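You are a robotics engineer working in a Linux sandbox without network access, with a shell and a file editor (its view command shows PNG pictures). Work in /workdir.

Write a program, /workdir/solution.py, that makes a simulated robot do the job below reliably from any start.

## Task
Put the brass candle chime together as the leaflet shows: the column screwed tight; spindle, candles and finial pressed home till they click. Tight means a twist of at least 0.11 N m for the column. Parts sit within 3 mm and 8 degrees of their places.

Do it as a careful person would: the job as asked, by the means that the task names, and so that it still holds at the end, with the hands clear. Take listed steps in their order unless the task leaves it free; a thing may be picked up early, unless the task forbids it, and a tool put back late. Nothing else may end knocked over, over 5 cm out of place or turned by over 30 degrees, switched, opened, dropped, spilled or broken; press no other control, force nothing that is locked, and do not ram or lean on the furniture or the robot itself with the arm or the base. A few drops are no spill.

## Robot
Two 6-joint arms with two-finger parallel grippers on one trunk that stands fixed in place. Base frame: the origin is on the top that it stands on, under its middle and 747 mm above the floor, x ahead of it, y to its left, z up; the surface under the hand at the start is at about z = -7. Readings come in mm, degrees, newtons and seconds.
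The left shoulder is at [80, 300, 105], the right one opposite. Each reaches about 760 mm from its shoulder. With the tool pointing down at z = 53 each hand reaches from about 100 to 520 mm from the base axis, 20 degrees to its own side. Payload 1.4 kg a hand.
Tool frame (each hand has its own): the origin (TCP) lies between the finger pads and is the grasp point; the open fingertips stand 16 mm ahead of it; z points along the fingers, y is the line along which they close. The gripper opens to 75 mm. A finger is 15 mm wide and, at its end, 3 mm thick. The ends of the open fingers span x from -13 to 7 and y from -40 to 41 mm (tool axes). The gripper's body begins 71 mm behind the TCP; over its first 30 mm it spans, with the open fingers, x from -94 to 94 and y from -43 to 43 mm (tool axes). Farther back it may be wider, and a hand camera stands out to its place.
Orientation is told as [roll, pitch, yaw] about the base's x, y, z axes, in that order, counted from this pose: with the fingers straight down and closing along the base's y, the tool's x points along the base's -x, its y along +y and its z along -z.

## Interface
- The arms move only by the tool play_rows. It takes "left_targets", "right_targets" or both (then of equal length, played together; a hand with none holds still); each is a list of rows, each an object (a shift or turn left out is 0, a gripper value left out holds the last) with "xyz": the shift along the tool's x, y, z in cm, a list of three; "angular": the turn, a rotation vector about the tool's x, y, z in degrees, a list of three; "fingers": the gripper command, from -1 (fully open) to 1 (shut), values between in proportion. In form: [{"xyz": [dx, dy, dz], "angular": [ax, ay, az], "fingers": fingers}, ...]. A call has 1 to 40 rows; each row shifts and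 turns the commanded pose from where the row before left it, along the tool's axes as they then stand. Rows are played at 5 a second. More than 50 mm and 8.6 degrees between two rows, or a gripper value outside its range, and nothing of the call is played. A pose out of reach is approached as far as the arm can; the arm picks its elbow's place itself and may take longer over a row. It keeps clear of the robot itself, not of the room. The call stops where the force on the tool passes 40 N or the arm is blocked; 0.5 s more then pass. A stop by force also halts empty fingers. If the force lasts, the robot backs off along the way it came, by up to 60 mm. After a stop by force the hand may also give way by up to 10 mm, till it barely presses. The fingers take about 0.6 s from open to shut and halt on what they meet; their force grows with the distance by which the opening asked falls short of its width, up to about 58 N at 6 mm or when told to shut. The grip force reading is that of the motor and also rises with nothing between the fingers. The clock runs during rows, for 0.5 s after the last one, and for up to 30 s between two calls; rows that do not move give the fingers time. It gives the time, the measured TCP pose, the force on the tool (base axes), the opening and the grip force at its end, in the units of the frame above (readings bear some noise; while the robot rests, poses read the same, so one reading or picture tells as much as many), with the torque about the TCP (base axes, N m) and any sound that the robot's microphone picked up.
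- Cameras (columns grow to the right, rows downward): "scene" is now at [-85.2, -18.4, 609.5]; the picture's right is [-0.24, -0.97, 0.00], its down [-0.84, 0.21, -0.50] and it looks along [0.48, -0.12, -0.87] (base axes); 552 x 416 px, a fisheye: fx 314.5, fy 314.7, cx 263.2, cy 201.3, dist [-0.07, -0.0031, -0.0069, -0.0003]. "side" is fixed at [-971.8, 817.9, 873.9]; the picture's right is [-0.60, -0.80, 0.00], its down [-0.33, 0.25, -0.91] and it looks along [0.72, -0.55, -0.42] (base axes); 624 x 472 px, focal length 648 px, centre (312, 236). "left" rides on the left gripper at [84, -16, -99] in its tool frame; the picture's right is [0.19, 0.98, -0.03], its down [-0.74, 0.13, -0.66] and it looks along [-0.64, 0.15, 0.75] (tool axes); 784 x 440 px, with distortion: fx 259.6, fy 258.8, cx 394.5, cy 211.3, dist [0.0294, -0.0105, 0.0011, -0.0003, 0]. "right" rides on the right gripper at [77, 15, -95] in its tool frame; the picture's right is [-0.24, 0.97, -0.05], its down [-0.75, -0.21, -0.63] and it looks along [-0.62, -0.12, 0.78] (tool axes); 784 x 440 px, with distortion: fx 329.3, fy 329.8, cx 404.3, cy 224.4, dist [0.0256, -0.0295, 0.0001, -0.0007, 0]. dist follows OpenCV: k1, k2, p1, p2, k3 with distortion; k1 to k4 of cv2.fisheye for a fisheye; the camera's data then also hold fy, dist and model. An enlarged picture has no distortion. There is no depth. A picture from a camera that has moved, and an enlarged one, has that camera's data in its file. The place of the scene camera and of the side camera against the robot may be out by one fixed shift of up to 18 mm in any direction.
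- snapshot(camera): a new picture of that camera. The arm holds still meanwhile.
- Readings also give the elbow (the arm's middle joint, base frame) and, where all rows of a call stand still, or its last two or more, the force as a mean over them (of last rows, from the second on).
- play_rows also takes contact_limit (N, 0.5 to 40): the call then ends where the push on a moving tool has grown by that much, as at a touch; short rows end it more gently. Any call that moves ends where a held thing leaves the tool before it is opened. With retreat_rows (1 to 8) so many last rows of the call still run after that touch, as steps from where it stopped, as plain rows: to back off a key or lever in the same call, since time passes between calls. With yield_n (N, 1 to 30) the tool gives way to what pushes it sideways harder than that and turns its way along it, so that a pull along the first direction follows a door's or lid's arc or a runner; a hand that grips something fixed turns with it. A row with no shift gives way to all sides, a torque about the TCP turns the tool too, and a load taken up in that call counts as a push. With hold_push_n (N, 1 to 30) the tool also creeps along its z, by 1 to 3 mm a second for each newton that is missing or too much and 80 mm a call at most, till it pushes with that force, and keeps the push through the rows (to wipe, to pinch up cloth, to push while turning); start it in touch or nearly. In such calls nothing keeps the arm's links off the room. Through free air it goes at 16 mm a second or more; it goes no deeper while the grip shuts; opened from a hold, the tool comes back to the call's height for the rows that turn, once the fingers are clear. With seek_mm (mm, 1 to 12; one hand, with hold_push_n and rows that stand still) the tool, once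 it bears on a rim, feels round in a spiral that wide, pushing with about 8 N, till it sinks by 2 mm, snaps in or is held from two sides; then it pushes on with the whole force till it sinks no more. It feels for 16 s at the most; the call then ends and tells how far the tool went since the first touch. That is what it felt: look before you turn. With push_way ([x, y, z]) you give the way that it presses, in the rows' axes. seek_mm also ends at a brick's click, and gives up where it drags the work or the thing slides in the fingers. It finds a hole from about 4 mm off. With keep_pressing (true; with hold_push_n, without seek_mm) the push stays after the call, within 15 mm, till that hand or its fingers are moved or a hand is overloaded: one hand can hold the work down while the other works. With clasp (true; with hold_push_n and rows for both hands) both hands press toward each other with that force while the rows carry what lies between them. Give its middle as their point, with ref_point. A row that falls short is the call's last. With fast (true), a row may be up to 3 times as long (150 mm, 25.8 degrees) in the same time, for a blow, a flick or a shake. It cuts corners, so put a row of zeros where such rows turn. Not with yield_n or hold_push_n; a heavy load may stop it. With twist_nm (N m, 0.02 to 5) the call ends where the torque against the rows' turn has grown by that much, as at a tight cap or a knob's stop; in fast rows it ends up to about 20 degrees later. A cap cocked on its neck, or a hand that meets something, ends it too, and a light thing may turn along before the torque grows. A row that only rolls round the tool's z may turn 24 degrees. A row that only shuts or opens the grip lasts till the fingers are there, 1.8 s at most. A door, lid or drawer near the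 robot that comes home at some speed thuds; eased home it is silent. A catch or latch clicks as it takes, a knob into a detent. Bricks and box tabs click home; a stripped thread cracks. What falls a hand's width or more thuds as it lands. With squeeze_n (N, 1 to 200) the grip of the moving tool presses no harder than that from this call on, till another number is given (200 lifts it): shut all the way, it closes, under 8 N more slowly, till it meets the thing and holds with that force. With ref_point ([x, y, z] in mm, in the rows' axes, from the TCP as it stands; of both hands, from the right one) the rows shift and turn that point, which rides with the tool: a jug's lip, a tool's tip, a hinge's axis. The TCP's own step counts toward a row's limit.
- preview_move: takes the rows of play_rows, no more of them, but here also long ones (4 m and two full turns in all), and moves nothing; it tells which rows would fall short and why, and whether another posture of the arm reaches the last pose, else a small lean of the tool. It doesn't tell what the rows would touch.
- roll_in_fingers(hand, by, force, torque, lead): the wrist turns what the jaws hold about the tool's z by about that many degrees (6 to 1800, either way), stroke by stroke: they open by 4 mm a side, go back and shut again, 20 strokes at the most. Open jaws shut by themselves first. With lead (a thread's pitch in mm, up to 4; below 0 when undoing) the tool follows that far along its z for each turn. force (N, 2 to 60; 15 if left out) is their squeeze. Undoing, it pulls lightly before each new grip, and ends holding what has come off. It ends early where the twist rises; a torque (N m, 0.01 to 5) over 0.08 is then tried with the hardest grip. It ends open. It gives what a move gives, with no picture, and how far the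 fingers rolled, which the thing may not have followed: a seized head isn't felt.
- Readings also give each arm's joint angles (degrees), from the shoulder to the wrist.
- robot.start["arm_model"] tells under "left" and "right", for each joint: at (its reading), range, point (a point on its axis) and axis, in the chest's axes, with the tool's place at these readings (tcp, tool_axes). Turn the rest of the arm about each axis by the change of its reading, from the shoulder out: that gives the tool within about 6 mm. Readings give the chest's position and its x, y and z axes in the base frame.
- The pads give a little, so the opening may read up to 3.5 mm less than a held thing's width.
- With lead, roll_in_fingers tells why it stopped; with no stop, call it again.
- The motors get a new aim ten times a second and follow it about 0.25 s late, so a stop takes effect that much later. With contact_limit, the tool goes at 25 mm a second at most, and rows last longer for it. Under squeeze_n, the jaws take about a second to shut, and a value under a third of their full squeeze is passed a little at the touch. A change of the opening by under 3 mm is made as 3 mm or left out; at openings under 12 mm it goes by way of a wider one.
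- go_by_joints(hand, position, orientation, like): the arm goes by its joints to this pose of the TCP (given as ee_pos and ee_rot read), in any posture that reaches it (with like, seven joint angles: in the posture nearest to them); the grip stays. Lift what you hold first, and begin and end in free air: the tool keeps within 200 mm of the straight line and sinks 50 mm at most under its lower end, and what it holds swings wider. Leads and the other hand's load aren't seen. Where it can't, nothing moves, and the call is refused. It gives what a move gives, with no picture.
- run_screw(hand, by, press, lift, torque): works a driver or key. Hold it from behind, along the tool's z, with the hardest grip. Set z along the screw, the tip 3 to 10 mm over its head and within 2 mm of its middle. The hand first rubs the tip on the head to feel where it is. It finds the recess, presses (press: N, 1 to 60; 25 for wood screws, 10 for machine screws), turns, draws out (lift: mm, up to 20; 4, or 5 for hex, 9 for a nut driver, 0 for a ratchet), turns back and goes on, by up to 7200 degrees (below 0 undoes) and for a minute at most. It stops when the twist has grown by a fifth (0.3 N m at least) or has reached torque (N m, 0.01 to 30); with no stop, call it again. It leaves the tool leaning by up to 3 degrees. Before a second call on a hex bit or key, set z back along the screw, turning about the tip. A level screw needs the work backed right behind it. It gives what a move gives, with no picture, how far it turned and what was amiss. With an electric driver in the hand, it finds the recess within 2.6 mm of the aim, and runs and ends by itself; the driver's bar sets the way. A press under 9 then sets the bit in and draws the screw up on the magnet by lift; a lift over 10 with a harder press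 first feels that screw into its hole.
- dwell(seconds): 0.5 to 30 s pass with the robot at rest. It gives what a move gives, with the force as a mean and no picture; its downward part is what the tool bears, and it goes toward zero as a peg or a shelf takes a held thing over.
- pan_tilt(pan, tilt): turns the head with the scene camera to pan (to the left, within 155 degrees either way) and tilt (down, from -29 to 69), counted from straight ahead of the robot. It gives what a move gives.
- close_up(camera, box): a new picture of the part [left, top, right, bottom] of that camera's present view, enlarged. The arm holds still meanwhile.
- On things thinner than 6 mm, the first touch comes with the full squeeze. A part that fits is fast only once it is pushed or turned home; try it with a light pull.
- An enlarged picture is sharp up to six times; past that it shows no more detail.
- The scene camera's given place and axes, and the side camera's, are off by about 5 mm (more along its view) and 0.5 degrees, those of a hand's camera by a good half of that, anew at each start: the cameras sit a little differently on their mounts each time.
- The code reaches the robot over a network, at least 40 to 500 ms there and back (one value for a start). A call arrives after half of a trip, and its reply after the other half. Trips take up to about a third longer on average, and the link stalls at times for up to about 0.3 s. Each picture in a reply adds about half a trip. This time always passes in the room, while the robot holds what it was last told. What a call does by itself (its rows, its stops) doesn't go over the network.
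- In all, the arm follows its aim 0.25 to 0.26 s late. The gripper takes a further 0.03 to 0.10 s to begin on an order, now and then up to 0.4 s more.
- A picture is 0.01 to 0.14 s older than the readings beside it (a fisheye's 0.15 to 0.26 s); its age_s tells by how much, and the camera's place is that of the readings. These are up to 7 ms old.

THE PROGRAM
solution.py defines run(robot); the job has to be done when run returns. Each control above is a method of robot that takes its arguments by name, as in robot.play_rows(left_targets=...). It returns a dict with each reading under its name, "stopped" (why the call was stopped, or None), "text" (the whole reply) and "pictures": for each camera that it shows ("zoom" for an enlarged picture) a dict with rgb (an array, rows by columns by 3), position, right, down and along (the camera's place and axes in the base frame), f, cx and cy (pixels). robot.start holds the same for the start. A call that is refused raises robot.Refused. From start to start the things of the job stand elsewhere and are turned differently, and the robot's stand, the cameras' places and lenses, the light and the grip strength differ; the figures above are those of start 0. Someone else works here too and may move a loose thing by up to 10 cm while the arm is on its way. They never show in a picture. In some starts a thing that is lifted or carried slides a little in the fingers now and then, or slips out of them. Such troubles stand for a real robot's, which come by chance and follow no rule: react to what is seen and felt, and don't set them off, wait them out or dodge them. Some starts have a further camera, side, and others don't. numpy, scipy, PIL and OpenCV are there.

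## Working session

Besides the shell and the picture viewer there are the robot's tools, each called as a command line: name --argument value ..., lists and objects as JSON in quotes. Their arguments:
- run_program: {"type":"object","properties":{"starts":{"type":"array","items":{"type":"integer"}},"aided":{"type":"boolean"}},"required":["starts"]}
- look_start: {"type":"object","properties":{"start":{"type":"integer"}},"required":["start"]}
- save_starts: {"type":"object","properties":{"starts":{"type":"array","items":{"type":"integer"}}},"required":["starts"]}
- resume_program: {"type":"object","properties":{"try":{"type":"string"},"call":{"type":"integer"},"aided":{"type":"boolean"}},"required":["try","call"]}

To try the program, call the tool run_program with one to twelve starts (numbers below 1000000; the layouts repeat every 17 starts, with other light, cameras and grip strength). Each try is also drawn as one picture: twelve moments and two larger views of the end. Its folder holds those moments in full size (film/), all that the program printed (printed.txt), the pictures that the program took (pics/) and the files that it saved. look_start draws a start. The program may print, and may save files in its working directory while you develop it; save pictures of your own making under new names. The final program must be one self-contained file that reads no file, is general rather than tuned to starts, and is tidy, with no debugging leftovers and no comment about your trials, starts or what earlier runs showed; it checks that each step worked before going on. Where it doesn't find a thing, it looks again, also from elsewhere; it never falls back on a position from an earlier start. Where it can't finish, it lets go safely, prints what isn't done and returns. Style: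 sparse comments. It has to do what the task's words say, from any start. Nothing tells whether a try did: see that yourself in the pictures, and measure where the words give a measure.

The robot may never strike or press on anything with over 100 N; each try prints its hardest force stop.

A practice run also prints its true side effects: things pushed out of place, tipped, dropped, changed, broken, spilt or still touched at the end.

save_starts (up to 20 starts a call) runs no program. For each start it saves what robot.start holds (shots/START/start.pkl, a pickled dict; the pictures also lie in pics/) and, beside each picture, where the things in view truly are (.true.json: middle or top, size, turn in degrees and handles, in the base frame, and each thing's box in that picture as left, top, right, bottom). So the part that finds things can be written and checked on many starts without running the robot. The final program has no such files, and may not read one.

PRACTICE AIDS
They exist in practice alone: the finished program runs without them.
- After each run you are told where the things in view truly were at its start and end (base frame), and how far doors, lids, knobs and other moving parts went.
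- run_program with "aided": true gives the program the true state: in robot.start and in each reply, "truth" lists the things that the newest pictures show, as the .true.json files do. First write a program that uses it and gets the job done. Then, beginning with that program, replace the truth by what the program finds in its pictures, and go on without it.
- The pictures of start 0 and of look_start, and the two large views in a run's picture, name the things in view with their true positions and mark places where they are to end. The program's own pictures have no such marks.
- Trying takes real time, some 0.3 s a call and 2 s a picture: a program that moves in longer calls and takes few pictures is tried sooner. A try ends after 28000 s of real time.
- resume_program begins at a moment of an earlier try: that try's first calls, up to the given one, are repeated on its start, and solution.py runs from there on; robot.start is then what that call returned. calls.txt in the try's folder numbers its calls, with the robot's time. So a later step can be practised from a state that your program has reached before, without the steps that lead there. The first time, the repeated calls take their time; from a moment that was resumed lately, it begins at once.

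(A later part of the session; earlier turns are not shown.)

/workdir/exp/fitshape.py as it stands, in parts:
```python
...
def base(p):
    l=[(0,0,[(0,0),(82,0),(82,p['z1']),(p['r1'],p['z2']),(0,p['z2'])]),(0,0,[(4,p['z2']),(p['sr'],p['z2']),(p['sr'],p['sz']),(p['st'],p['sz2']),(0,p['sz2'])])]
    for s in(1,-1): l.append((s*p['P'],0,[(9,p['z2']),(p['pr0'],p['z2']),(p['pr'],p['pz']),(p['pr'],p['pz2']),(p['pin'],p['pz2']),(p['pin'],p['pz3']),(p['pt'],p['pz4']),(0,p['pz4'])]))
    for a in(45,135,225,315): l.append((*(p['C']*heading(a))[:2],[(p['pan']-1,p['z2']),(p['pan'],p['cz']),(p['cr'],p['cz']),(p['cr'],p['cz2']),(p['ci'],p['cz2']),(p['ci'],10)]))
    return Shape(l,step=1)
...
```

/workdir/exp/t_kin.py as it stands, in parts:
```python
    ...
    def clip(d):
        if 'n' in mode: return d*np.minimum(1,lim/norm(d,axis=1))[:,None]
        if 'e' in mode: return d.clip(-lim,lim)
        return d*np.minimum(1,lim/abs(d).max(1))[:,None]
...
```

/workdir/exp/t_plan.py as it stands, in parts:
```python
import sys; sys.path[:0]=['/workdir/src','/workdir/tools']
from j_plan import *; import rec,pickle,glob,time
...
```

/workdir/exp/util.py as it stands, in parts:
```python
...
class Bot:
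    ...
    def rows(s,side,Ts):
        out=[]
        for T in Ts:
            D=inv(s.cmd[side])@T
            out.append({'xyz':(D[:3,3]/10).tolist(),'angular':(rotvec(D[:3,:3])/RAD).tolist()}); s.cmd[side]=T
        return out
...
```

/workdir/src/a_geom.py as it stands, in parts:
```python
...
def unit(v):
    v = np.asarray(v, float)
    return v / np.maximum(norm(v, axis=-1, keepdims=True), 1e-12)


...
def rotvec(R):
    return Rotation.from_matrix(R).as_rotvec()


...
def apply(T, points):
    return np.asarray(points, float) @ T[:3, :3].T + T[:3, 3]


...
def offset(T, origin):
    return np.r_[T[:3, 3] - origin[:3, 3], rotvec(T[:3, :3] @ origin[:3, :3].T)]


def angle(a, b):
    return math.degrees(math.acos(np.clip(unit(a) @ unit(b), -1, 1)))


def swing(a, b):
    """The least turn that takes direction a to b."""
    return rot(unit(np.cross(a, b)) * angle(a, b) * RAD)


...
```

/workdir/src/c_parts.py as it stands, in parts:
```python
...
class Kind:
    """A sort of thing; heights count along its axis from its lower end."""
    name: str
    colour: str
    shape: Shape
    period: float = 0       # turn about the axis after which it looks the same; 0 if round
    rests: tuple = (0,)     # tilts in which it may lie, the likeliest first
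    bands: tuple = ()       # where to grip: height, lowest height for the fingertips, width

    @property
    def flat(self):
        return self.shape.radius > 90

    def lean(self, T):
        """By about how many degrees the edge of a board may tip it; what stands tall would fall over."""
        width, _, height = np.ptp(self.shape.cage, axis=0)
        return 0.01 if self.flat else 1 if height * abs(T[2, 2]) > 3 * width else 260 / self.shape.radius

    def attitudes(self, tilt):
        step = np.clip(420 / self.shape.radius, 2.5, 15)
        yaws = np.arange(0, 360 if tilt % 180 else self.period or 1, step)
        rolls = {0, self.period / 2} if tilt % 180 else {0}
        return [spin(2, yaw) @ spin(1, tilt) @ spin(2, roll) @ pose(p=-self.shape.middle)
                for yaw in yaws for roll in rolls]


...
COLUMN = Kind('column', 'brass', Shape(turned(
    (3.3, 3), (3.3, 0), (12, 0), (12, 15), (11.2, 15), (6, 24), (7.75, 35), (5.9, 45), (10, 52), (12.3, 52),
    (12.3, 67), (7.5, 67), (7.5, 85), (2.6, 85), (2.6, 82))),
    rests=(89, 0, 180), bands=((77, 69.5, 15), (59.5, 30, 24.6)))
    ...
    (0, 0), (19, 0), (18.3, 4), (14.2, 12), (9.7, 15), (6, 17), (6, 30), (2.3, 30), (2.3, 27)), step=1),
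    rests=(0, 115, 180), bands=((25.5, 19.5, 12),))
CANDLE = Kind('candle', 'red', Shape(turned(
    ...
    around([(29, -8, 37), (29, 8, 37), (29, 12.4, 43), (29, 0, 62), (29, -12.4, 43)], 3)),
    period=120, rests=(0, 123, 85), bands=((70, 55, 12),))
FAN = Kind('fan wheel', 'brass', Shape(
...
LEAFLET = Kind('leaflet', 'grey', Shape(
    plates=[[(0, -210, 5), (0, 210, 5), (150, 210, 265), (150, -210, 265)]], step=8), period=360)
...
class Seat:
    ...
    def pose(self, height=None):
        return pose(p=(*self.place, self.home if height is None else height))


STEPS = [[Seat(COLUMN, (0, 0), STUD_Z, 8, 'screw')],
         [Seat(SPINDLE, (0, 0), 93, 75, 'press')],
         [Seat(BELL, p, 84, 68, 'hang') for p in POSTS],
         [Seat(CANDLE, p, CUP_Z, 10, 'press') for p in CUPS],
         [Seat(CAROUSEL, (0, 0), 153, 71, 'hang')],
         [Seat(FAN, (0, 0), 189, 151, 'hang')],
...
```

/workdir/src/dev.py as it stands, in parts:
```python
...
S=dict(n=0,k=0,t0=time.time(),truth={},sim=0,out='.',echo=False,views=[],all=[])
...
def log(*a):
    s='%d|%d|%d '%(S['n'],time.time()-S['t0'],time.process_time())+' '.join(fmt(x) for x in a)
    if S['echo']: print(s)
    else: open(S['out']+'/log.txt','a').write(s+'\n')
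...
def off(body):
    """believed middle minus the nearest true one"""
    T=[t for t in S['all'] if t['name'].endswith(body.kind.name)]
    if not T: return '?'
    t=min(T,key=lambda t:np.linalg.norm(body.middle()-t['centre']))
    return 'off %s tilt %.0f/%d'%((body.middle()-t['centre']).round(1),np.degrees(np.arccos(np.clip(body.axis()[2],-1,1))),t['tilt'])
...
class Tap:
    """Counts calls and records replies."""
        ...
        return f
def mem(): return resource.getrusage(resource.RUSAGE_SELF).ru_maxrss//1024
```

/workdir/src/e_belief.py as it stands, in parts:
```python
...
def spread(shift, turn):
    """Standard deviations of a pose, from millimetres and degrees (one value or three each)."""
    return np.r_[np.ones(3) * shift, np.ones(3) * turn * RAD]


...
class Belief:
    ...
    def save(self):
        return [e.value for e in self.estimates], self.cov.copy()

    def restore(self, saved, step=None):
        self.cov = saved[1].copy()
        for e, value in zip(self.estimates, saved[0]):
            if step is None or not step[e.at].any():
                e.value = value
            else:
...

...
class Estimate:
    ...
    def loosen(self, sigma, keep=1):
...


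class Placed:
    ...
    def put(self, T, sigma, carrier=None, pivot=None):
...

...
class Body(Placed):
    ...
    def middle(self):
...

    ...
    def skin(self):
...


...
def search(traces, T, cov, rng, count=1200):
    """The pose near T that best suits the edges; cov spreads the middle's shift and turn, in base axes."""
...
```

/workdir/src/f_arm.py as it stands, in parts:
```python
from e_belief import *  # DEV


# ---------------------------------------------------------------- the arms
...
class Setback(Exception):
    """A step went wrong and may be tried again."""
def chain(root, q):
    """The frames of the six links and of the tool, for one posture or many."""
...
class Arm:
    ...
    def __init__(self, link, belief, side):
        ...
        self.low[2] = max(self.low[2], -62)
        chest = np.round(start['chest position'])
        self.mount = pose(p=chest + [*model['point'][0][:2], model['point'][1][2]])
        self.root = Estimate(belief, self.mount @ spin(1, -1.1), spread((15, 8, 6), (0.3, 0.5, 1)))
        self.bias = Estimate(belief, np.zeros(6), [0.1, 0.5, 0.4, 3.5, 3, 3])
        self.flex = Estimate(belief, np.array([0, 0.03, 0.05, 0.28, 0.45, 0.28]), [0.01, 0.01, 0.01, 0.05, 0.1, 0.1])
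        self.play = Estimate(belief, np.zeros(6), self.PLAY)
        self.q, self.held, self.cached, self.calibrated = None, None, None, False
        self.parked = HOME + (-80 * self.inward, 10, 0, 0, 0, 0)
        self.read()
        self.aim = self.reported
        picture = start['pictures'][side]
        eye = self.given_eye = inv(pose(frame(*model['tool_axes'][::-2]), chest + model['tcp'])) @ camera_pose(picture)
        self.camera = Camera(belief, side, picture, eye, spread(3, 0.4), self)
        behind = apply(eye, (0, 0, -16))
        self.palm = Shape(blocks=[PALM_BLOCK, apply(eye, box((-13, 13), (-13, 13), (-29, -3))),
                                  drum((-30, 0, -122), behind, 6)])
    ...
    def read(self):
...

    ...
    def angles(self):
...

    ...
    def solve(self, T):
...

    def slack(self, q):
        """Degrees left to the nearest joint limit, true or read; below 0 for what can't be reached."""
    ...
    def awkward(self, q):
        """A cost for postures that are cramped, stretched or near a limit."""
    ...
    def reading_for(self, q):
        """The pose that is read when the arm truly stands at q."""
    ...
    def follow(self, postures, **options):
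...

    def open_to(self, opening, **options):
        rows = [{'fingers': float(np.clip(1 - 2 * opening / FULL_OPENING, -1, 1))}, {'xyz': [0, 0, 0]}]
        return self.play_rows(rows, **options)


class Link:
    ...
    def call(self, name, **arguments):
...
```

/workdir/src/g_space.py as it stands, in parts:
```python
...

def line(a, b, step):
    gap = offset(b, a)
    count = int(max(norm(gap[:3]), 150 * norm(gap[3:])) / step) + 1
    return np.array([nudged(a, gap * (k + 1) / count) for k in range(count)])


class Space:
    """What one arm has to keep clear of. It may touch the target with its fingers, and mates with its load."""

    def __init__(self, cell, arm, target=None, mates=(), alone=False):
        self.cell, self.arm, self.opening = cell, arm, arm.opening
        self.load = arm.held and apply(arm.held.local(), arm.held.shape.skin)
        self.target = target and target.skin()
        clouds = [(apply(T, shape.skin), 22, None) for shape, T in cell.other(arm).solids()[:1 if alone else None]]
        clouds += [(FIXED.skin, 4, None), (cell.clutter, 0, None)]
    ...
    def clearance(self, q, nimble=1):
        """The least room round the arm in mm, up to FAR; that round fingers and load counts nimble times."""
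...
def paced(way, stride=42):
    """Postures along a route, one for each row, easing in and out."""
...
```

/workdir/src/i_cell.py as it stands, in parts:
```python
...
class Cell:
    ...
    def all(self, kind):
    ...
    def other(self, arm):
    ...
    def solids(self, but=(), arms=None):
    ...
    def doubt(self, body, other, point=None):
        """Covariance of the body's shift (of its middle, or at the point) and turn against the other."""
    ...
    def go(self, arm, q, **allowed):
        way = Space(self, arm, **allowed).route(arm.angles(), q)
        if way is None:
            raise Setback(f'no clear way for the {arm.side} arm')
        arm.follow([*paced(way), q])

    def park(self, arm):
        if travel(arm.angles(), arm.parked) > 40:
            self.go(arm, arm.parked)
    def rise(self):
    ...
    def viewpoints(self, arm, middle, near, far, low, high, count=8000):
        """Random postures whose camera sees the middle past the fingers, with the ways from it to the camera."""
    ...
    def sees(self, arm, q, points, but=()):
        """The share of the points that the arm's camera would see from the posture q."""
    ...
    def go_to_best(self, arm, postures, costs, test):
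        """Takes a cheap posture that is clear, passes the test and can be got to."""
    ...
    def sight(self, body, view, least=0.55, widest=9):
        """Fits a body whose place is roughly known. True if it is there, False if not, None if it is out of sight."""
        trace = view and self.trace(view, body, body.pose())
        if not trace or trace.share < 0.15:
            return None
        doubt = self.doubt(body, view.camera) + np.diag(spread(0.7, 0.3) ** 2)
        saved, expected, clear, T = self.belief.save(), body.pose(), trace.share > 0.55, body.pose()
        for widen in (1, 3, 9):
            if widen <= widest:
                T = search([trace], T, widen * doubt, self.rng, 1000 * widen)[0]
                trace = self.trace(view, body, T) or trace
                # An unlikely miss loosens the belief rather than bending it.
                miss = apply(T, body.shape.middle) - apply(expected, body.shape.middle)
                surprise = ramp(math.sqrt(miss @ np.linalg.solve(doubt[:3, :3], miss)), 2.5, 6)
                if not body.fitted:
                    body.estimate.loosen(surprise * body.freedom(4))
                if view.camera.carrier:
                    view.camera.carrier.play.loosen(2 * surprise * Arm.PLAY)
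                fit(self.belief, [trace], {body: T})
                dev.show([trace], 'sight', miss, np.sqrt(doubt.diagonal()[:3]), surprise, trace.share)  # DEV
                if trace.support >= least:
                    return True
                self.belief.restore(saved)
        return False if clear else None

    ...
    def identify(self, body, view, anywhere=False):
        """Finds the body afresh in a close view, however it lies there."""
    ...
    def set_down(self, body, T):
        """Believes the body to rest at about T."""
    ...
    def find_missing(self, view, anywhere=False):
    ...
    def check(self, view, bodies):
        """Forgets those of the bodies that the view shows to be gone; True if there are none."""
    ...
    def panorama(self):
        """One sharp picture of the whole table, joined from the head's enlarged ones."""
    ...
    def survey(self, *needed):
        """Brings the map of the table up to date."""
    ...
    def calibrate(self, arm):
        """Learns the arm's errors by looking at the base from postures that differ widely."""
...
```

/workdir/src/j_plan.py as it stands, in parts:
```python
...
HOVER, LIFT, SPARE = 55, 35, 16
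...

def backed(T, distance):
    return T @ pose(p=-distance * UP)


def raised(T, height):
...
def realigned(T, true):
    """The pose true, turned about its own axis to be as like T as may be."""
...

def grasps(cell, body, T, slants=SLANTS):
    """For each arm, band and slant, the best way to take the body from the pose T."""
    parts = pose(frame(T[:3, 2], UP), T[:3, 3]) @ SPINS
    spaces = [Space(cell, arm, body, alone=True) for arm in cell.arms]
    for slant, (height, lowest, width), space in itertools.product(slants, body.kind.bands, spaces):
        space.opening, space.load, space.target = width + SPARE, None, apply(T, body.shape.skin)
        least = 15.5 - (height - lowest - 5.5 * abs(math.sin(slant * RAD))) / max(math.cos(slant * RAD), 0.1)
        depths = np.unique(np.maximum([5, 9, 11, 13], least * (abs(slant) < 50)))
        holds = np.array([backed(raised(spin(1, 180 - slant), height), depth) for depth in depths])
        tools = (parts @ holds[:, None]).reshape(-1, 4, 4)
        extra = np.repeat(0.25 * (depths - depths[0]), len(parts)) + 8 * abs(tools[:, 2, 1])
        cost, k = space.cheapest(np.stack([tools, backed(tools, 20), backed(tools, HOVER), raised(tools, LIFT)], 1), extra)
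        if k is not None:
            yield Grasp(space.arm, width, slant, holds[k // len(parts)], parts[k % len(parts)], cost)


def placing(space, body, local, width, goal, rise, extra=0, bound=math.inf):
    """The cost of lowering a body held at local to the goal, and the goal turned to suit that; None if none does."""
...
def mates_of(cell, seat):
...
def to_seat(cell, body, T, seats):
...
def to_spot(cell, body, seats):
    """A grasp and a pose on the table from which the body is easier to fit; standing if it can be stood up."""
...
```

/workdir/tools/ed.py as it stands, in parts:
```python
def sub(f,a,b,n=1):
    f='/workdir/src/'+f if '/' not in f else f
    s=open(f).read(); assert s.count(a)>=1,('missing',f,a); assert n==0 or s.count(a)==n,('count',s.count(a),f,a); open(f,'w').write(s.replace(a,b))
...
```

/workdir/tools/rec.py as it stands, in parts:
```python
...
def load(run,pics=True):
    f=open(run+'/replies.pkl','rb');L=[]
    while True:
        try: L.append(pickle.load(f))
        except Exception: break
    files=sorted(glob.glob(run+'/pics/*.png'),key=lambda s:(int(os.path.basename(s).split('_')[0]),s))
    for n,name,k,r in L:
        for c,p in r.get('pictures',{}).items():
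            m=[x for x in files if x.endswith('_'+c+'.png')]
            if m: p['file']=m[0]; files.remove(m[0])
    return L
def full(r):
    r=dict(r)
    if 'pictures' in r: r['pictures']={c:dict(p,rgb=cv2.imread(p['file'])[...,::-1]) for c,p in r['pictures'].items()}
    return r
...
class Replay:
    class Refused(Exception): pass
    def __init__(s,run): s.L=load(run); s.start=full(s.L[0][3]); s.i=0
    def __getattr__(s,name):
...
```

```bash
cd /workdir; python3 - <<'E'
import sys; sys.path.insert(0,'/workdir/tools')
from ed import *
sub('f_arm.py',"    def open_to(self",'''    def glide(self, T, step=10, **options):
        """Leads the tool straight to T."""
        return self.follow(self.solve(np.array([*line(self.pose(), T, step), T])) + self.trim, **options)

    def settle(self, T, within, tries=5):
        """Brings the tool to T; a fading shiver frees the joints from their friction."""
        goal = self.solve(T)
        for gain in [1, 0.7, 0.5, 0.4, 0.3, 0.3, 0.3][:tries]:
            way = self.solve(line(self.pose(), T, 10))
            self.follow(np.vstack([way, goal + np.outer(self.SHIVER, (1, 1, -1, 1, 1, 1))]) + self.trim)
            self.trim = np.clip(self.trim + gain * (goal - self.angles()), -4, 4)
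            dev.log('   settle', offset(self.pose(), T)[:3], self.trim)  # DEV
            if norm(offset(self.pose(), T)[:3] * (1, 1, 0.4)) < within:
                break

    def open_to(self''')
sub('f_arm.py',"    LASH = ","    SHIVER = np.linspace(1, 0, 11) * (-1) ** np.arange(11)\n    LASH = ")
sub('f_arm.py',"        self.parked = ","        self.trim = np.zeros(6)\n        self.parked = ")
sub('f_arm.py',"from e_belief import *  # DEV\n","from e_belief import *  # DEV\nimport dev  # DEV\n")
sub('i_cell.py',"        arm.follow([*paced(way), q])\n\n    def park","        arm.follow([*paced(way), q])\n        arm.trim = np.zeros(6)\n\n    def park")
sub('dev.py',"def mem():",'''def checkpoint(c,tag):
    who=lambda x:None if x is None else (c.arms+c.bodies).index(x)
    import c_parts; seats=sum(c_parts.STEPS,[])
    pickle.dump(dict(saved=c.belief.save(),found=[b.found for b in c.bodies],carrier=[who(b.carrier) for b in c.bodies],seat=[b.seat and seats.index(b.seat) for b in c.bodies],riders=[who(b) for b in c.base.riders],
      clutter=c.clutter,arms=[(a.aim,a.trim,who(a.held),a.calibrated) for a in c.arms],reading={k:v for k,v in c.link.reading.items() if k!='pictures'},all=S['all'],first=S.get('first',os.getcwd())),open('ck%d.pkl'%S['n'],'wb'))
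    log('CHECKPOINT',tag)
def resume(Cell,run,n,robot=None):
    import sys,c_parts; sys.path.insert(0,'/workdir/tools'); import rec
    W=pickle.load(open('/workdir/runs/%s/ck%d.pkl'%(run,n),'rb')); c=Cell(rec.Replay(W['first'],False)); who=lambda i:None if i is None else (c.arms+c.bodies)[i]; seats=sum(c_parts.STEPS,[])
    c.link.reading=W['reading']
    for a,(aim,trim,held,cal) in zip(c.arms,W['arms']): a.read(); a.aim,a.trim,a.held,a.calibrated=aim,trim,who(held),cal
    c.belief.restore(W['saved']); c.clutter=W['clutter']; c.base.riders=[who(i) for i in W['riders']]
    for b,f,k,s in zip(c.bodies,W['found'],W['carrier'],W['seat']): b.found,b.carrier,b.seat=f,who(k),None if s is None else seats[s]
    S.update(n=n,all=W['all'],first=W['first'])
    if robot: c.link.robot=Tap(robot)
    return c
def mem():''')
sub('/workdir/tools/rec.py',"rgb=cv2.imread(p['file'])[...,::-1])","rgb=cv2.imread(p['file'])[...,::-1] if 'file' in p else __import__('numpy').zeros(p['rgb'],'uint8'))")
sub('/workdir/tools/rec.py',"def __init__(s,run): s.L=load(run)","def __init__(s,run,pics=True): s.L=load(run,pics)")
sub('/workdir/tools/rec.py',"    files=sorted(","    if not pics: return L\n    files=sorted(")
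E
cat > src/k_work.py <<'E'
from j_plan import *  # DEV


# ---------------------------------------------------------------- taking things up and putting them down

def confirm_grip(arm, width):
    if not width - 6 < arm.opening < width + 4:
        raise Setback(f'the {arm.held.kind.name} is not in the {arm.side} hand as it should be')


def look_at_load(cell, arm):
    body = arm.held
    body.estimate.loosen(spread((0.6, 0.1, 0.6), (0.3, 1.5, 0.3)))
    if not cell.sight(body, cell.look(arm.camera, body)):
        raise Setback(f'the {body.kind.name} was not seen in the {arm.side} hand')


def look_around(cell, arm, middle):
    """Makes sure that nothing near the middle has been moved."""
    near = [b for b in cell.bodies if b.kind is not LEAFLET and norm(b.middle() - middle) < 130 + b.shape.radius]
    if not cell.check(cell.link.view(arm.camera, middle + ring(130, 0, 24), 30), near):
        raise Setback('something has been moved')


def pick(cell, body, grasp):
    arm = grasp.arm

    def tool(back):
        return backed(realigned(grasp.part, body.pose()) @ grasp.hold, back)

    def look():
        if not cell.sight(body, cell.look(arm.camera, body), widest=3):
            body.found = False
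            if view := cell.link.view(arm.camera, body.skin(), 30):
                cell.identify(body, view)
            raise Setback(f'the {body.kind.name} is not where it was')

    cell.park(cell.other(arm))
    arm.open_to(grasp.width + SPARE)
    cell.go(arm, arm.solve(tool(HOVER)))
    look()
    look_around(cell, arm, body.middle())
    space = Space(cell, arm, body)
    if min(space.clearance(arm.solve(tool(back)), NIMBLE) for back in (0, 15, 30, 45)) < TIGHT / 2:
        raise Setback(f'there is too little room round the {body.kind.name}')
    arm.glide(tool(HOVER - 10))
    arm.settle(tool(24), 1.5, 2)
    look()
    for _ in range(3):
        arm.glide(tool(0), 7)
        look()
        miss = offset(tool(0), arm.pose())[:3]
        dev.log('grasp miss', miss @ arm.pose()[:3, :3])  # DEV
        if norm(miss) < 1.6:
            break
        arm.trim = arm.trim + 0.7 * (arm.solve(tool(0)) - arm.angles())
    arm.open_to(0)
    dev.log('closed', arm.opening, grasp.width, arm.force)  # DEV
    local = inv(arm.pose()) @ body.pose()
    local = pose(swing(local[:3, 2], local[:3, 2] * (1, 0, 1)) @ local[:3, :3], local[:3, 3] * (1, 0, 1))
    body.put(arm.pose() @ local, spread((1.2, 0.5, 1.2), (1, 3, 2)), arm)
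    arm.held = body
    confirm_grip(arm, grasp.width)
    arm.glide(raised(arm.pose(), LIFT), 6)
    confirm_grip(arm, grasp.width)
    look_at_load(cell, arm)
    dev.log('in hand', offset(body.local(), local) / spread(1, 1), arm.opening)  # DEV


def let_go(cell, arm):
    """Opens the hand and draws it away from what it held."""
    body, T = arm.held, arm.pose()
    cell.set_down(body, body.pose())
    arm.held = None
    arm.open_to(arm.opening + 0.85 * SPARE)
    arm.glide(backed(T, HOVER))


def put_down(cell, arm, goal):
    body = arm.held
    goal = placing(Space(cell, arm), body, body.local(), arm.opening, goal, LIFT)[1]
    if goal is None:
        raise Setback(f'the {body.kind.name} cannot be put down there')

    def tool(height):
        return raised(goal, height) @ inv(body.local())

    cell.go(arm, arm.solve(tool(LIFT)))
    look_at_load(cell, arm)
    arm.settle(tool(14), 1.2, 3)
    for h in (3, 0, -2):
        arm.glide(tool(h), 4)
        dev.log('down', h, offset(body.pose(), goal) / spread(1, 1), arm.force)  # DEV
    let_go(cell, arm)
    dev.log('stands', cell.sight(body, cell.look(arm.camera, body)), dev.off(body))  # DEV


# ---------------------------------------------------------------- fitting a part

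class Fitting:
    """Brings the part that an arm holds to its seat, watched by all cameras that can see it."""

    def __init__(self, cell, arm, seat):
        self.cell, self.arm, self.body, self.seat = cell, arm, arm.held, seat
        self.mates = mates_of(cell, seat)
        self.guide = self.mates[:3][-1]
        self.cameras = [arm.camera, cell.head]

    def frame(self):
        """The base's frame, as the guiding part stands on it."""
        return self.guide.pose() @ inv(self.guide.seat.pose()) if self.guide.fitted else self.guide.pose()

    def tool(self, height):
        return realigned(self.turn, self.frame() @ self.seat.pose(height)) @ inv(self.body.local())

    def tip(self):
        """Where part and mate meet."""
        return apply(self.frame(), (*self.seat.place, self.seat.meet + self.body.kind.mouth))

    def state(self):
        """The part's height, how far its mouth is off the mate's axis, and how it leans."""
        T = inv(self.frame() @ self.seat.pose(0)) @ self.body.pose()
        return T[2, 3], apply(T, self.body.kind.mouth * UP)[:2], angle(T[:3, 2], UP)

    def post_watcher(self, corridor):
        """Sets the other hand's camera across the first one's line of sight, clear of these postures."""
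        cell, watcher, tip = self.cell, self.cell.other(self.arm), self.tip()
        postures, ways = cell.viewpoints(watcher, tip, 170, 420, 8, 55, 20000)
        along = unit((self.arm.camera.pose()[:3, 3] - tip)[:2])
        costs = (4 * (unit(ways[:, :2]) @ along) ** 2 + 2 * unit(ways)[:, 2] + norm(ways, axis=1) / 120
                 + watcher.awkward(postures))
        marks = np.vstack([tip + ring(7, z, 6) for z in (-12, -3, 8, 20)])
        if cell.go_to_best(watcher, postures, costs, lambda q: cell.sees(watcher, q, marks, [self.guide, self.body]) > 0.85):
            self.cameras.append(watcher.camera)

    def measure(self, wide=False):
        cell, seen = self.cell, []
        self.body.estimate.loosen(spread((0.2, 0.05, 0.2), (0.1, 0.4, 0.1)))
        for camera in self.cameras:
            if wide:
                seen.append(cell.sight(cell.base, cell.look(camera, cell.base)))
            points = np.vstack([self.body.skin(), self.tip() + ring(22, -22, 60), self.tip() - 50 * UP])
            view = cell.link.view(camera, points, 8)
            seen += [cell.sight(b, view, widest=3) for b in (*self.mates, self.body)]
        dev.log('measured', seen, self.state(), np.sqrt(cell.doubt(self.body, self.guide, self.tip()).diagonal()[:3]))  # DEV
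        return seen

    def approach(self):
        cell, arm, seat = self.cell, self.arm, self.seat
        self.turn = placing(Space(cell, arm, mates=self.mates), self.body, self.body.local(), arm.opening,
                            self.frame() @ seat.pose(), seat.meet - seat.home + 25)[1]
        if self.turn is None:
            raise Setback(f'the {self.body.kind.name} cannot be fitted as it is held')
        cell.go(arm, arm.solve(self.tool(seat.meet + 25)))
        look_at_load(cell, arm)
        self.post_watcher(())
        self.measure(wide=True)

    def line_up(self, gap=10):
        for _ in range(3):
            self.arm.settle(self.tool(self.seat.meet + gap), 0.6)
            self.measure()
            if norm(self.state()[1]) < 0.7:
                break
E
python3 - <<'E'
import sys; sys.path.insert(0,'/workdir/tools')
from ed import *
sub('c_parts.py',"    bands: tuple = ()  ","    mouth: float = 0        # height at which it meets its mate\n    bands: tuple = ()  ")
sub('c_parts.py',"bands=((25.5,","mouth=16, bands=((25.5,")
sub('c_parts.py',"bands=((70,","mouth=36, bands=((70,")
sub('i_cell.py',"trace.share < 0.15","trace.share < 0.1")
E
cat > solution.py <<'E'
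import sys,pickle; sys.path.insert(0,'/workdir/src')
from k_work import *
def run(robot):
    c=Cell(dev.Tap(robot)); c.rise()
    c.find_missing(c.panorama())
    for a in c.arms: c.calibrate(a)
    c.survey(c.base); dev.checkpoint(c,'surveyed')
    b=c.all(COLUMN)[0]; cost,g,goal=to_spot(c,b,STEPS[0]); dev.log(g.arm.side,g.slant,goal[:3,3])
    pick(c,b,g); dev.checkpoint(c,'picked'); put_down(c,g.arm,goal); dev.checkpoint(c,'stood')
    cost,g,k=to_seat(c,b,b.pose(),STEPS[0]); pick(c,b,g)
    f=Fitting(c,g.arm,STEPS[0][0]); f.approach(); f.line_up(); dev.checkpoint(c,'lined')
E
```

```text
(no output)
```

run_program --starts '[30]' --aided true

```text
start 30: the program crashed; ended at 88 s after 41 calls; force stops 0; side effects: none; picture: runs/012_start30/film.png
truly, at the start (base frame, mm): chime base middle [365.0, -6.0, 46.0], turned -30.0 degrees; boat carousel middle [238.0, -296.0, 44.0], turned 51.0 degrees; fan wheel middle [359.0, -323.0, 16.0], turned -30.0 degrees; bell middle [191.0, 245.0, 11.0], turned 80.0 degrees; bell middle [463.0, 133.0, 19.0], turned -131.0 degrees; column middle [143.0, -151.0, 8.0], turned 6.0 degrees; spindle middle [413.0, -196.0, 61.0], turned -92.0 degrees; finial middle [326.0, -420.0, 6.0], turned -103.0 degrees; chime candle middle [339.0, 277.0, 46.0], turned -128.0 degrees; chime candle middle [417.0, 256.0, 46.0], turned 29.0 degrees; chime candle middle [322.0, 168.0, 46.0], turned -174.0 degrees; chime candle middle [388.0, 147.0, 46.0], turned 23.0 degrees; brass parts board middle [335.0, -273.0, 8.0], turned -92.0 degrees; candle board middle [402.0, 190.0, 8.0], turned -108.0 degrees; yellow napkin middle [459.0, 615.0, 11.0], its own corners [[353.0, 680.0, 0.0], [373.0, 588.0, -4.0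], [497.0, 510.0, -1.0], [500.0, 666.0, 0.0]], 33% lying open; leaflet middle [617.0, -22.0, 128.0], turned -97.0 degrees
truly, at the end (base frame, mm): chime base middle [365.0, -6.0, 46.0], turned -30.0 degrees; boat carousel middle [238.0, -296.0, 44.0], turned 51.0 degrees; fan wheel middle [359.0, -323.0, 16.0], turned -30.0 degrees; bell middle [191.0, 245.0, 11.0], turned 80.0 degrees; bell middle [463.0, 133.0, 19.0], turned -131.0 degrees; column middle [143.0, -151.0, 8.0], turned 6.0 degrees; spindle middle [413.0, -196.0, 61.0], turned -92.0 degrees; finial middle [326.0, -420.0, 6.0], turned -103.0 degrees; chime candle middle [339.0, 277.0, 46.0], turned -128.0 degrees; chime candle middle [417.0, 256.0, 46.0], turned 29.0 degrees; chime candle middle [322.0, 168.0, 46.0], turned -174.0 degrees; chime candle middle [388.0, 147.0, 46.0], turned 23.0 degrees; orange t-shirt middle [129.0, -661.0, 31.0], its own corners (two of the hem, then the upper outer ends) [[83.0, -659.0, -1.0], [122.0, -672.0, -3.0], [162.0, -740.0, -3.0], [126.0, -557.0, -3.0]], the middle of its top edge [184.0, -656.0, 3.0], 20% lying open; yellow napkin middle [459.0, 615.0, 11.0], its own corners [[353.0, 680.0, 0.0], [373.0, 588.0, -4.0], [497.0, 510.0, -1.0], [500.0, 666.0, 0.0]], 33% lying open
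Traceback (most recent call last):
  File "solution.py", line 6, in run
    for a in c.arms: c.calibrate(a)
                     ~~~~~~~~~~~^^^
  File "/workdir/src/i_cell.py", line 274, in calibrate
    raise Setback(f'the {arm.side} camera could not be tied to the base')
f_arm.Setback: the right camera could not be tied to the base
```

```bash
cd /workdir; tail -4 runs/012_start30/log.txt | cut -c1-150; tail -6 runs/012_start30/calls.txt; python3 tools/mont.py v/a.png 3 0.5 $(ls runs/012_start30/pics/*.png | tail -3)
```

```text
36|80|15   sight #31 l/base:0.79(260) [0.4 1.3 0.5] [2.7 1.8 2.9] 0.00 0.99
36|80|15   sight #32 l/base:0.81(204) [-1.4 -0.3  0.3] [2.6 1.9 3.4] 0.00 0.78
38|85|15   sight #33 r/jaws:0.94(124) [ 2.5  3.3 -4. ] [3.2 3.3 3.2] 0.00 1.00
41|90|16   sight #34 s/base:0.85(260) [ 0.1  0.1 -0.1] [0.7 0.7 0.8] 0.00 1.00
36 76.9 s close_up
37 81.8 s play_rows
38 82.0 s close_up
39 82.3 s close_up
40 87.5 s play_rows
41 87.7 s close_up
```

View /workdir/v/a.png

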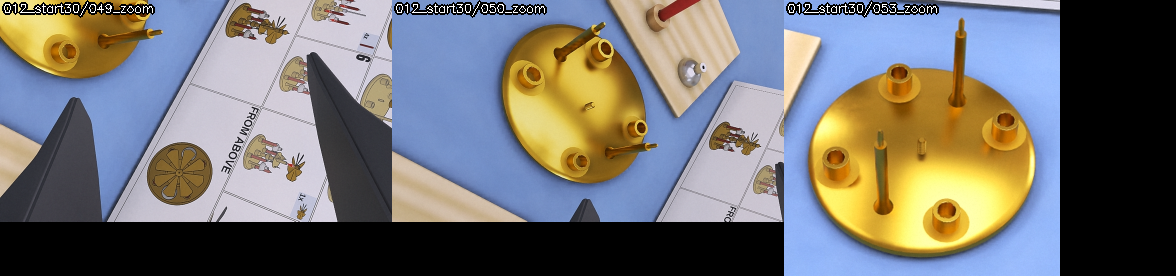

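```bash
cd /workdir; python3 - <<'E'
import sys; sys.path.insert(0,'/workdir/tools')
from ed import *
sub('b_shape.py',"        for planes in self.blocks:\n            rate","        for planes in self.blocks:\n            if (planes @ (*eye, 1)).max() < 0:\n                continue\n            rate")
E
```

```text
(no output)
```

run_program --starts '[30]' --aided true

```text
start 30: the program crashed; ended at 161 s after 64 calls; force stops 0; side effects: none; picture: runs/013_start30/film.png
truly, at the start (base frame, mm): chime base middle [365.0, -6.0, 46.0], turned -30.0 degrees; boat carousel middle [238.0, -296.0, 44.0], turned 51.0 degrees; fan wheel middle [359.0, -323.0, 16.0], turned -30.0 degrees; bell middle [191.0, 245.0, 11.0], turned 80.0 degrees; bell middle [463.0, 133.0, 19.0], turned -131.0 degrees; column middle [143.0, -151.0, 8.0], turned 6.0 degrees; spindle middle [413.0, -196.0, 61.0], turned -92.0 degrees; finial middle [326.0, -420.0, 6.0], turned -103.0 degrees; chime candle middle [339.0, 277.0, 46.0], turned -128.0 degrees; chime candle middle [417.0, 256.0, 46.0], turned 29.0 degrees; chime candle middle [322.0, 168.0, 46.0], turned -174.0 degrees; chime candle middle [388.0, 147.0, 46.0], turned 23.0 degrees; brass parts board middle [335.0, -273.0, 8.0], turned -92.0 degrees; candle board middle [402.0, 190.0, 8.0], turned -108.0 degrees; yellow napkin middle [459.0, 615.0, 11.0], its own corners [[353.0, 680.0, 0.0], [373.0, 588.0, -4.0], [497.0, 510.0, -1.0], [500.0, 666.0, 0.0]], 33% lying open; leaflet middle [617.0, -22.0, 128.0], turned -97.0 degrees
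truly, at the end (base frame, mm): chime base middle [365.0, -6.0, 46.0], turned -30.0 degrees; boat carousel middle [238.0, -296.0, 44.0], turned 51.0 degrees; fan wheel middle [359.0, -323.0, 16.0], turned -30.0 degrees; bell middle [191.0, 245.0, 11.0], turned 80.0 degrees; bell middle [463.0, 133.0, 19.0], turned -131.0 degrees; column middle [143.0, -151.0, 8.0], turned 6.0 degrees; spindle middle [413.0, -196.0, 61.0], turned -92.0 degrees; finial middle [326.0, -420.0, 6.0], turned -103.0 degrees; chime candle middle [339.0, 277.0, 46.0], turned -128.0 degrees; chime candle middle [417.0, 256.0, 46.0], turned 29.0 degrees; chime candle middle [322.0, 168.0, 46.0], turned -174.0 degrees; chime candle middle [388.0, 147.0, 46.0], turned 23.0 degrees; brass parts board middle [335.0, -273.0, 8.0], turned -92.0 degrees; yellow napkin middle [459.0, 615.0, 11.0], its own corners [[353.0, 680.0, 0.0], [373.0, 588.0, -4.0], [497.0, 510.0, -1.0], [500.0, 666.0, 0.0]], 33% lying open
Traceback (most recent call last):
  File "solution.py", line 9, in run
    pick(c,b,g); dev.checkpoint(c,'picked'); put_down(c,g.arm,goal); dev.checkpoint(c,'stood')
    ~~~~^^^^^^^
  File "/workdir/src/k_work.py", line 46, in pick
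    arm.glide(tool(HOVER - 10))
    ~~~~~~~~~^^^^^^^^^^^^^^^^^^
  File "/workdir/src/f_arm.py", line 201, in glide
    return self.follow(self.solve(np.array([*line(self.pose(), T, step), T])) + self.trim, **options)
                                             ^^^^
NameError: name 'line' is not defined. Did you mean: 'Link'?
```

```bash
cd /workdir; cat > tools/lg.sh <<'E'
#!/bin/bash
# lg.sh run [from-pattern] : compact log
f=$(ls -d /workdir/runs/*$1* | tail -1)/log.txt
sed -n "/${2:-.}/,\$p" $f | sed 's/  */ /g; s/\[ /[/g; s/ \]/]/g; s/|[0-9]*|[0-9]*//' | cut -c1-${3:-170}
E
chmod +x tools/lg.sh; tools/lg.sh start30 surveyed
```

```text
60 CHECKPOINT surveyed
60 right -54 [150. 0. -2.92]
63 sight #63 r/colu:0.81(260) [0.1 0.1 1.7] [1.7 2.5 2.] 0.00 1.00
64 sight #64 r/parto:0.82(190) [-0.8 -1.3 -2.6] [0.9 0.8 1.2] 0.02 0.73
64 sight #66 r/colu:0.77(260) [-0.6 0.1 0.4] [0.8 0.7 0.7] 0.00 1.00
```

```bash
cd /workdir; python3 - <<'E'
import sys; sys.path.insert(0,'/workdir/tools')
from ed import *
s=open('src/g_space.py').read(); i=s.index('def line('); j=s.index('class Space'); sp=s[i:j]; open('src/g_space.py','w').write(s[:i]+s[j:])
s=open('src/j_plan.py').read(); i=s.index('def backed('); j=s.index('def grasps('); sp2=s[i:j]; open('src/j_plan.py','w').write(s[:i]+s[j:])
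sub('a_geom.py','def angle(',sp+'def angle(')
sub('a_geom.py','def frame(',sp2+'def frame(')
E
cat > tools/build.py <<'E'
"""build.py [out] : join src into one file, check for undefined and unused names"""
import glob,re,sys,ast,builtins,symtable,collections
out=sys.argv[1] if len(sys.argv)>1 else '/tmp/built.py'
text='\n'.join(''.join(l for l in open(f) if not l.rstrip().endswith('# DEV')) for f in sorted(glob.glob('/workdir/src/?_*.py')))
text=re.sub(r'\n{4,}','\n\n\n',text); open(out,'w').write(text)
g={}; exec(compile(text,out,'exec'),g)
def walk(t):
    for s in t.get_symbols():
        if s.is_global() and s.is_referenced() and s.get_name() not in g and not hasattr(builtins,s.get_name()): print('UNDEFINED',s.get_name(),'in',t.get_name())
    for c in t.get_children(): walk(c)
walk(symtable.symtable(text,out,'exec'))
if '-u' in sys.argv:
    W=collections.Counter(re.findall(r'[A-Za-z_]\w*',text))
    for n in ast.walk(ast.parse(text)):
        name=getattr(n,'name',None) or (isinstance(getattr(n,'ctx',0),ast.Store) and (getattr(n,'id',None) or getattr(n,'attr',None))) or getattr(n,'arg',None)*isinstance(n,ast.arg) if not isinstance(n,ast.keyword) and (hasattr(n,'name') or hasattr(n,'arg') or isinstance(getattr(n,'ctx',0),ast.Store) and not isinstance(n,(ast.Tuple,ast.Subscript,ast.Starred,ast.List))) else None
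        if name and W[name]==1: print('unused',name)
    for i,l in enumerate(text.split('\n')):
        if len(l)>120: print('long',i+1,l.strip()[:60])
print(len(text.split('\n')),'lines')
E
python3 tools/build.py
cat > solution.py <<'E'
import sys,pickle; sys.path.insert(0,'/workdir/src')
from k_work import *
def run(robot):
    c=dev.resume(Cell,'013_start30',60,robot)
    b=c.all(COLUMN)[0]; cost,g,goal=to_spot(c,b,STEPS[0]); dev.log(g.arm.side,g.slant,goal[:3,3])
    pick(c,b,g); dev.checkpoint(c,'picked'); put_down(c,g.arm,goal); dev.checkpoint(c,'stood')
    cost,g,k=to_seat(c,b,b.pose(),STEPS[0]); pick(c,b,g)
    f=Fitting(c,g.arm,STEPS[0][0]); f.approach(); f.line_up(); dev.checkpoint(c,'lined')
E
```

```text
UNDEFINED a in top
UNDEFINED p in top
UNDEFINED x in top
UNDEFINED y in top
UNDEFINED section in top
UNDEFINED z in top
UNDEFINED back in top
UNDEFINED thick in top
UNDEFINED way in top
1729 lines
```

resume_program --try "013_start30" --call 60 --aided true

```text
start 30: the program crashed; ended at 175 s after 15 calls; force stops 0; side effects: none; picture: runs/014_start30/film.png
truly, at the start (base frame, mm): chime base middle [365.0, -6.0, 46.0], turned -30.0 degrees; boat carousel middle [238.0, -296.0, 44.0], turned 51.0 degrees; fan wheel middle [359.0, -323.0, 16.0], turned -30.0 degrees; bell middle [191.0, 245.0, 11.0], turned 80.0 degrees; bell middle [463.0, 133.0, 19.0], turned -131.0 degrees; column middle [143.0, -151.0, 8.0], turned 6.0 degrees; spindle middle [413.0, -196.0, 61.0], turned -92.0 degrees; finial middle [326.0, -420.0, 6.0], turned -103.0 degrees; chime candle middle [339.0, 277.0, 46.0], turned -128.0 degrees; chime candle middle [417.0, 256.0, 46.0], turned 29.0 degrees; chime candle middle [322.0, 168.0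, 46.0], turned -174.0 degrees; chime candle middle [388.0, 147.0, 46.0], turned 23.0 degrees; brass parts board middle [335.0, -273.0, 8.0], turned -92.0 degrees; candle board middle [402.0, 190.0, 8.0], turned -108.0 degrees; yellow napkin middle [459.0, 615.0, 11.0], its own corners [[353.0, 680.0, 0.0], [373.0, 588.0, -4.0], [497.0, 510.0, -1.0], [500.0, 666.0, 0.0]], 33% lying open; leaflet middle [617.0, -22.0, 128.0], turned -97.0 degrees
truly, at the end (base frame, mm): chime base middle [365.0, -6.0, 46.0], turned -30.0 degrees; boat carousel middle [238.0, -296.0, 44.0], turned 51.0 degrees; fan wheel middle [359.0, -323.0, 16.0], turned -30.0 degrees; bell middle [191.0, 245.0, 11.0], turned 80.0 degrees; bell middle [463.0, 133.0, 19.0], turned -131.0 degrees; column middle [147.0, -148.0, 8.0], turned 94.0 degrees; spindle middle [413.0, -196.0, 61.0], turned -92.0 degrees; finial middle [326.0, -420.0, 6.0], turned -103.0 degrees; chime candle middle [339.0, 277.0, 46.0], turned -128.0 degrees; chime candle middle [417.0, 256.0, 46.0], turned 29.0 degrees; chime candle middle [322.0, 168.0, 46.0], turned -174.0 degrees; chime candle middle [388.0, 147.0, 46.0], turned 23.0 degrees; brass parts board middle [335.0, -273.0, 8.0], turned -92.0 degrees; yellow napkin middle [459.0, 615.0, 11.0], its own corners [[353.0, 680.0, 0.0], [373.0, 588.0, -4.0], [497.0, 510.0, -1.0], [500.0, 666.0, 0.0]], 33% lying open
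Traceback (most recent call last):
  File "solution.py", line 6, in run
    pick(c,b,g); dev.checkpoint(c,'picked'); put_down(c,g.arm,goal); dev.checkpoint(c,'stood')
    ~~~~^^^^^^^
  File "/workdir/src/k_work.py", line 63, in pick
    confirm_grip(arm, grasp.width)
    ~~~~~~~~~~~~^^^^^^^^^^^^^^^^^^
  File "/workdir/src/k_work.py", line 8, in confirm_grip
    raise Setback(f'the {arm.held.kind.name} is not in the {arm.side} hand as it should be')
f_arm.Setback: the column is not in the right hand as it should be
```

```bash
cd /workdir; tools/lg.sh start30
```

```text
60 right -54 [150. 0. -2.92]
63 sight #1 r/colu:0.81(260) [0.3 0.3 1.2] [1.7 2.5 2.] 0.00 1.00
64 sight #2 r/parto:0.81(188) [-1.3 -1.1 -2.5] [0.9 0.8 1.2] 0.05 0.72
64 sight #4 r/colu:0.81(260) [0.1 0. -0.1] [0.8 0.7 0.7] 0.00 1.00
66 settle [-0.23 -1.56 -0.73] [0.01 0.04 -0.15 -0.21 -0.15 -0.11]
67 settle [-1.2 1.7 -0.07] [-0.38 -0.04 -0.15 -0.09 -0.07 -0.71]
68 sight #5 r/colu:0.77(260) [0.6 0.5 -0.1] [1.1 1.5 1.] 0.00 1.00
69 >> play_rows None [right hand out of reach, approached as far as the arm can: row 2 (row 2: the arm would meet the robot's body; short by 5.0 mm and 0.0 degrees)]
70 sight #6 r/colu:0.75(260) [0.6 -0.3 -0.1] [0.9 1. 0.8] 0.00 1.00
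70 grasp miss [-1.22 -2.29 17.49]
71 >> play_rows None [right hand out of reach, approached as far as the arm can: row 2 (row 2: the arm would meet the robot's body; short by 6.0 mm and 0.0 degrees)]
72 sight #7 r/colu:0.78(260) [0.2 -0. -0.] [0.8 0.8 0.7] 0.00 1.00
72 grasp miss [-0.82 -1.74 17.21]
73 >> play_rows None [right hand out of reach, approached as far as the arm can: row 2 (row 2: the arm would meet the robot's body; short by 6.0 mm and 0.0 degrees)]
74 sight #8 r/colu:0.76(260) [0.1 0.2 0.4] [0.8 0.7 0.7] 0.00 1.00
74 grasp miss [-0.8 -1.24 17.12]
75 closed 0.00 24.60 [-0.2 -0.6 0.8]
```

```bash
cd /workdir; sed -i "s/if s.is_global() and/if t.get_name()!='top' and s.is_global() and/" tools/build.py; ls runs/014_start30/film; cat > /tmp/t.py <<'E'
import sys; sys.path[:0]=['/workdir/src','/workdir/tools']
from k_work import *; import rec
dev.S['out']='/tmp'
c=dev.resume(Cell,'013_start30',60); L=rec.load('runs/014_start30',False); c.link.reading=L[-3][3]; a=c.arms[1]; a.read(); print(a.angles(),a.pose()[:3,3],a.opening)
for k,(s,T) in enumerate(a.solids()):
    d=s.distance(apply(inv(T),FIXED.skin)); print(k,d.min(),FIXED.skin[d.argmin()],[round(float(s2.distance(apply(inv(T2)@T,s.skin)).min())) for s2,T2 in a.solids()[:3]])
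E
python3 /tmp/t.py; python3 tools/mont.py v/a.png 2 0.8 $(ls runs/014_start30/film/* | tail -2)
```

```text
00_0s.png
01_13s.png
02_28s.png
03_38s.png
04_54s.png
05_75s.png
06_96s.png
07_109s.png
08_130s.png
09_138s.png
10_160s.png
11_175s.png
[ 94.21 -28.37  58.22  58.62 -35.15  88.01] [ 109.21 -154.32   32.14] 41.0
0 -2.0 [  49.5  -318.75    2.  ] [-35, -22, 131]
1 66.47474 [  74.7  -329.85    2.  ] [-32, -31, -32]
2 96.065384 [-83.25 -32.98 326.69] [128, -35, -31]
3 32.19796 [-14.45 -32.98 164.15] [117, 114, -18]
4 87.78953 [  48.   -180.     -5.71] [56, 61, 0]
5 42.899933 [  18. -180.    2.] [37, 35, 66]
6 43.701904 [  84.   -180.     -0.57] [106, 86, 82]
7 19.766243 [ 102. -180.    2.] [40, 39, 82]
```

View /workdir/v/a.png

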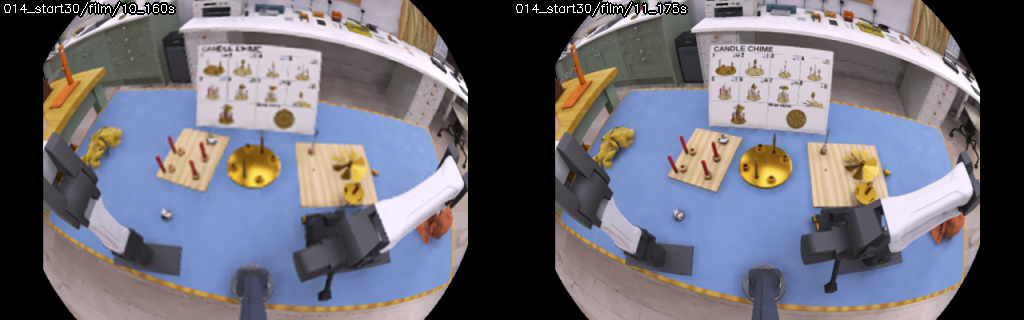

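```bash
cd /workdir; cat > solution.py <<'E'
import sys,pickle,re; sys.path.insert(0,'/workdir/src')
from k_work import *
def run(robot):
    c=dev.resume(Cell,'013_start30',60,robot); a=c.arms[1]; rng=c.rng; out=[]; dev.log=lambda *a:0
    I=np.eye(4); G=[Shape(blocks=[FIXED.corners[i:j]]) for i,j in((8,16),(16,32),(32,48))]
    other=np.vstack([apply(T,s.skin) for s,T in c.arms[0].solids()])
    def dist(q):
        S=a.solids(chain(a.mount,q)); P=[g.skin for g in G]+[apply(T,s.skin) for s,T in S[:2]]+[other]
        D=np.array([[s.distance(apply(inv(T),p)).min() for p in P] for s,T in S[2:]]); D[0,3:5]=999; return D
    for which,count in enumerate((40,30,40,40,10,25)):
      n=0
      for tr in range(3000):
        if n>=count: break
        p=[(70,-300,15),(30,-40,30),(0,-90,110),(80,-300,40),(80,-300,170),(150,230,150)][which]+rng.normal(size=3)*[(60,130,15),(50,50,20),(70,50,70),(130,130,40),(120,120,60),(80,60,80)][which]
        T=pose(rot(rng.normal(size=3)*.45)@rot(UP*rng.uniform(0,7))@rot(Y*math.pi),p); q=a.solve(T)
        if a.slack(q)<8 or p[2]<5: continue
        D=dist(q)
        if not(-8<D[:,which].min()<10) or np.delete(D,which,1).min()<30: continue
        g=np.array([dist(q+.3*e/LEVERS)[:,which].min()-D[:,which].min() for e in np.eye(6)]); g=unit(g)/max(norm(g)/.3,.6)/LEVERS
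        Q=q+np.linspace(60,-12,25)[:,None]*g
        if a.slack(Q).min()<3 or dist(Q[0]).min()<45: continue
        top=HOME+Q[0]*(1,0,0,0,0,1); way=[*np.linspace(a.angles(),top,7)[1:],*np.linspace(top,Q[0],9)[1:-1],*Q]; rows=[]; aim=a.aim
        for w in way:
            T=a.reading_for(w); s=inv(aim)@T; aim=T; rows.append({'xyz':(s[:3,3]/10).tolist(),'angular':(rotvec(s[:3,:3])/RAD).tolist()})
        try: t=c.link.call('preview_move',right_targets=rows)['text']
        except Setback as e: t=str(e)
        m=re.search(r'\(row (\d+): ([^;]*);',t); n+=1
        k=int(m[1])-1 if m else len(way)-1
        out.append((which,k-13,m[2] if m else t,dist(way[k]),dist(a.solve(a.reading_for(way[k]))),way[k],a.solve(a.reading_for(way[k]))))
    pickle.dump(out,open('probe.pkl','wb'))
E
```

```text
(no output)
```

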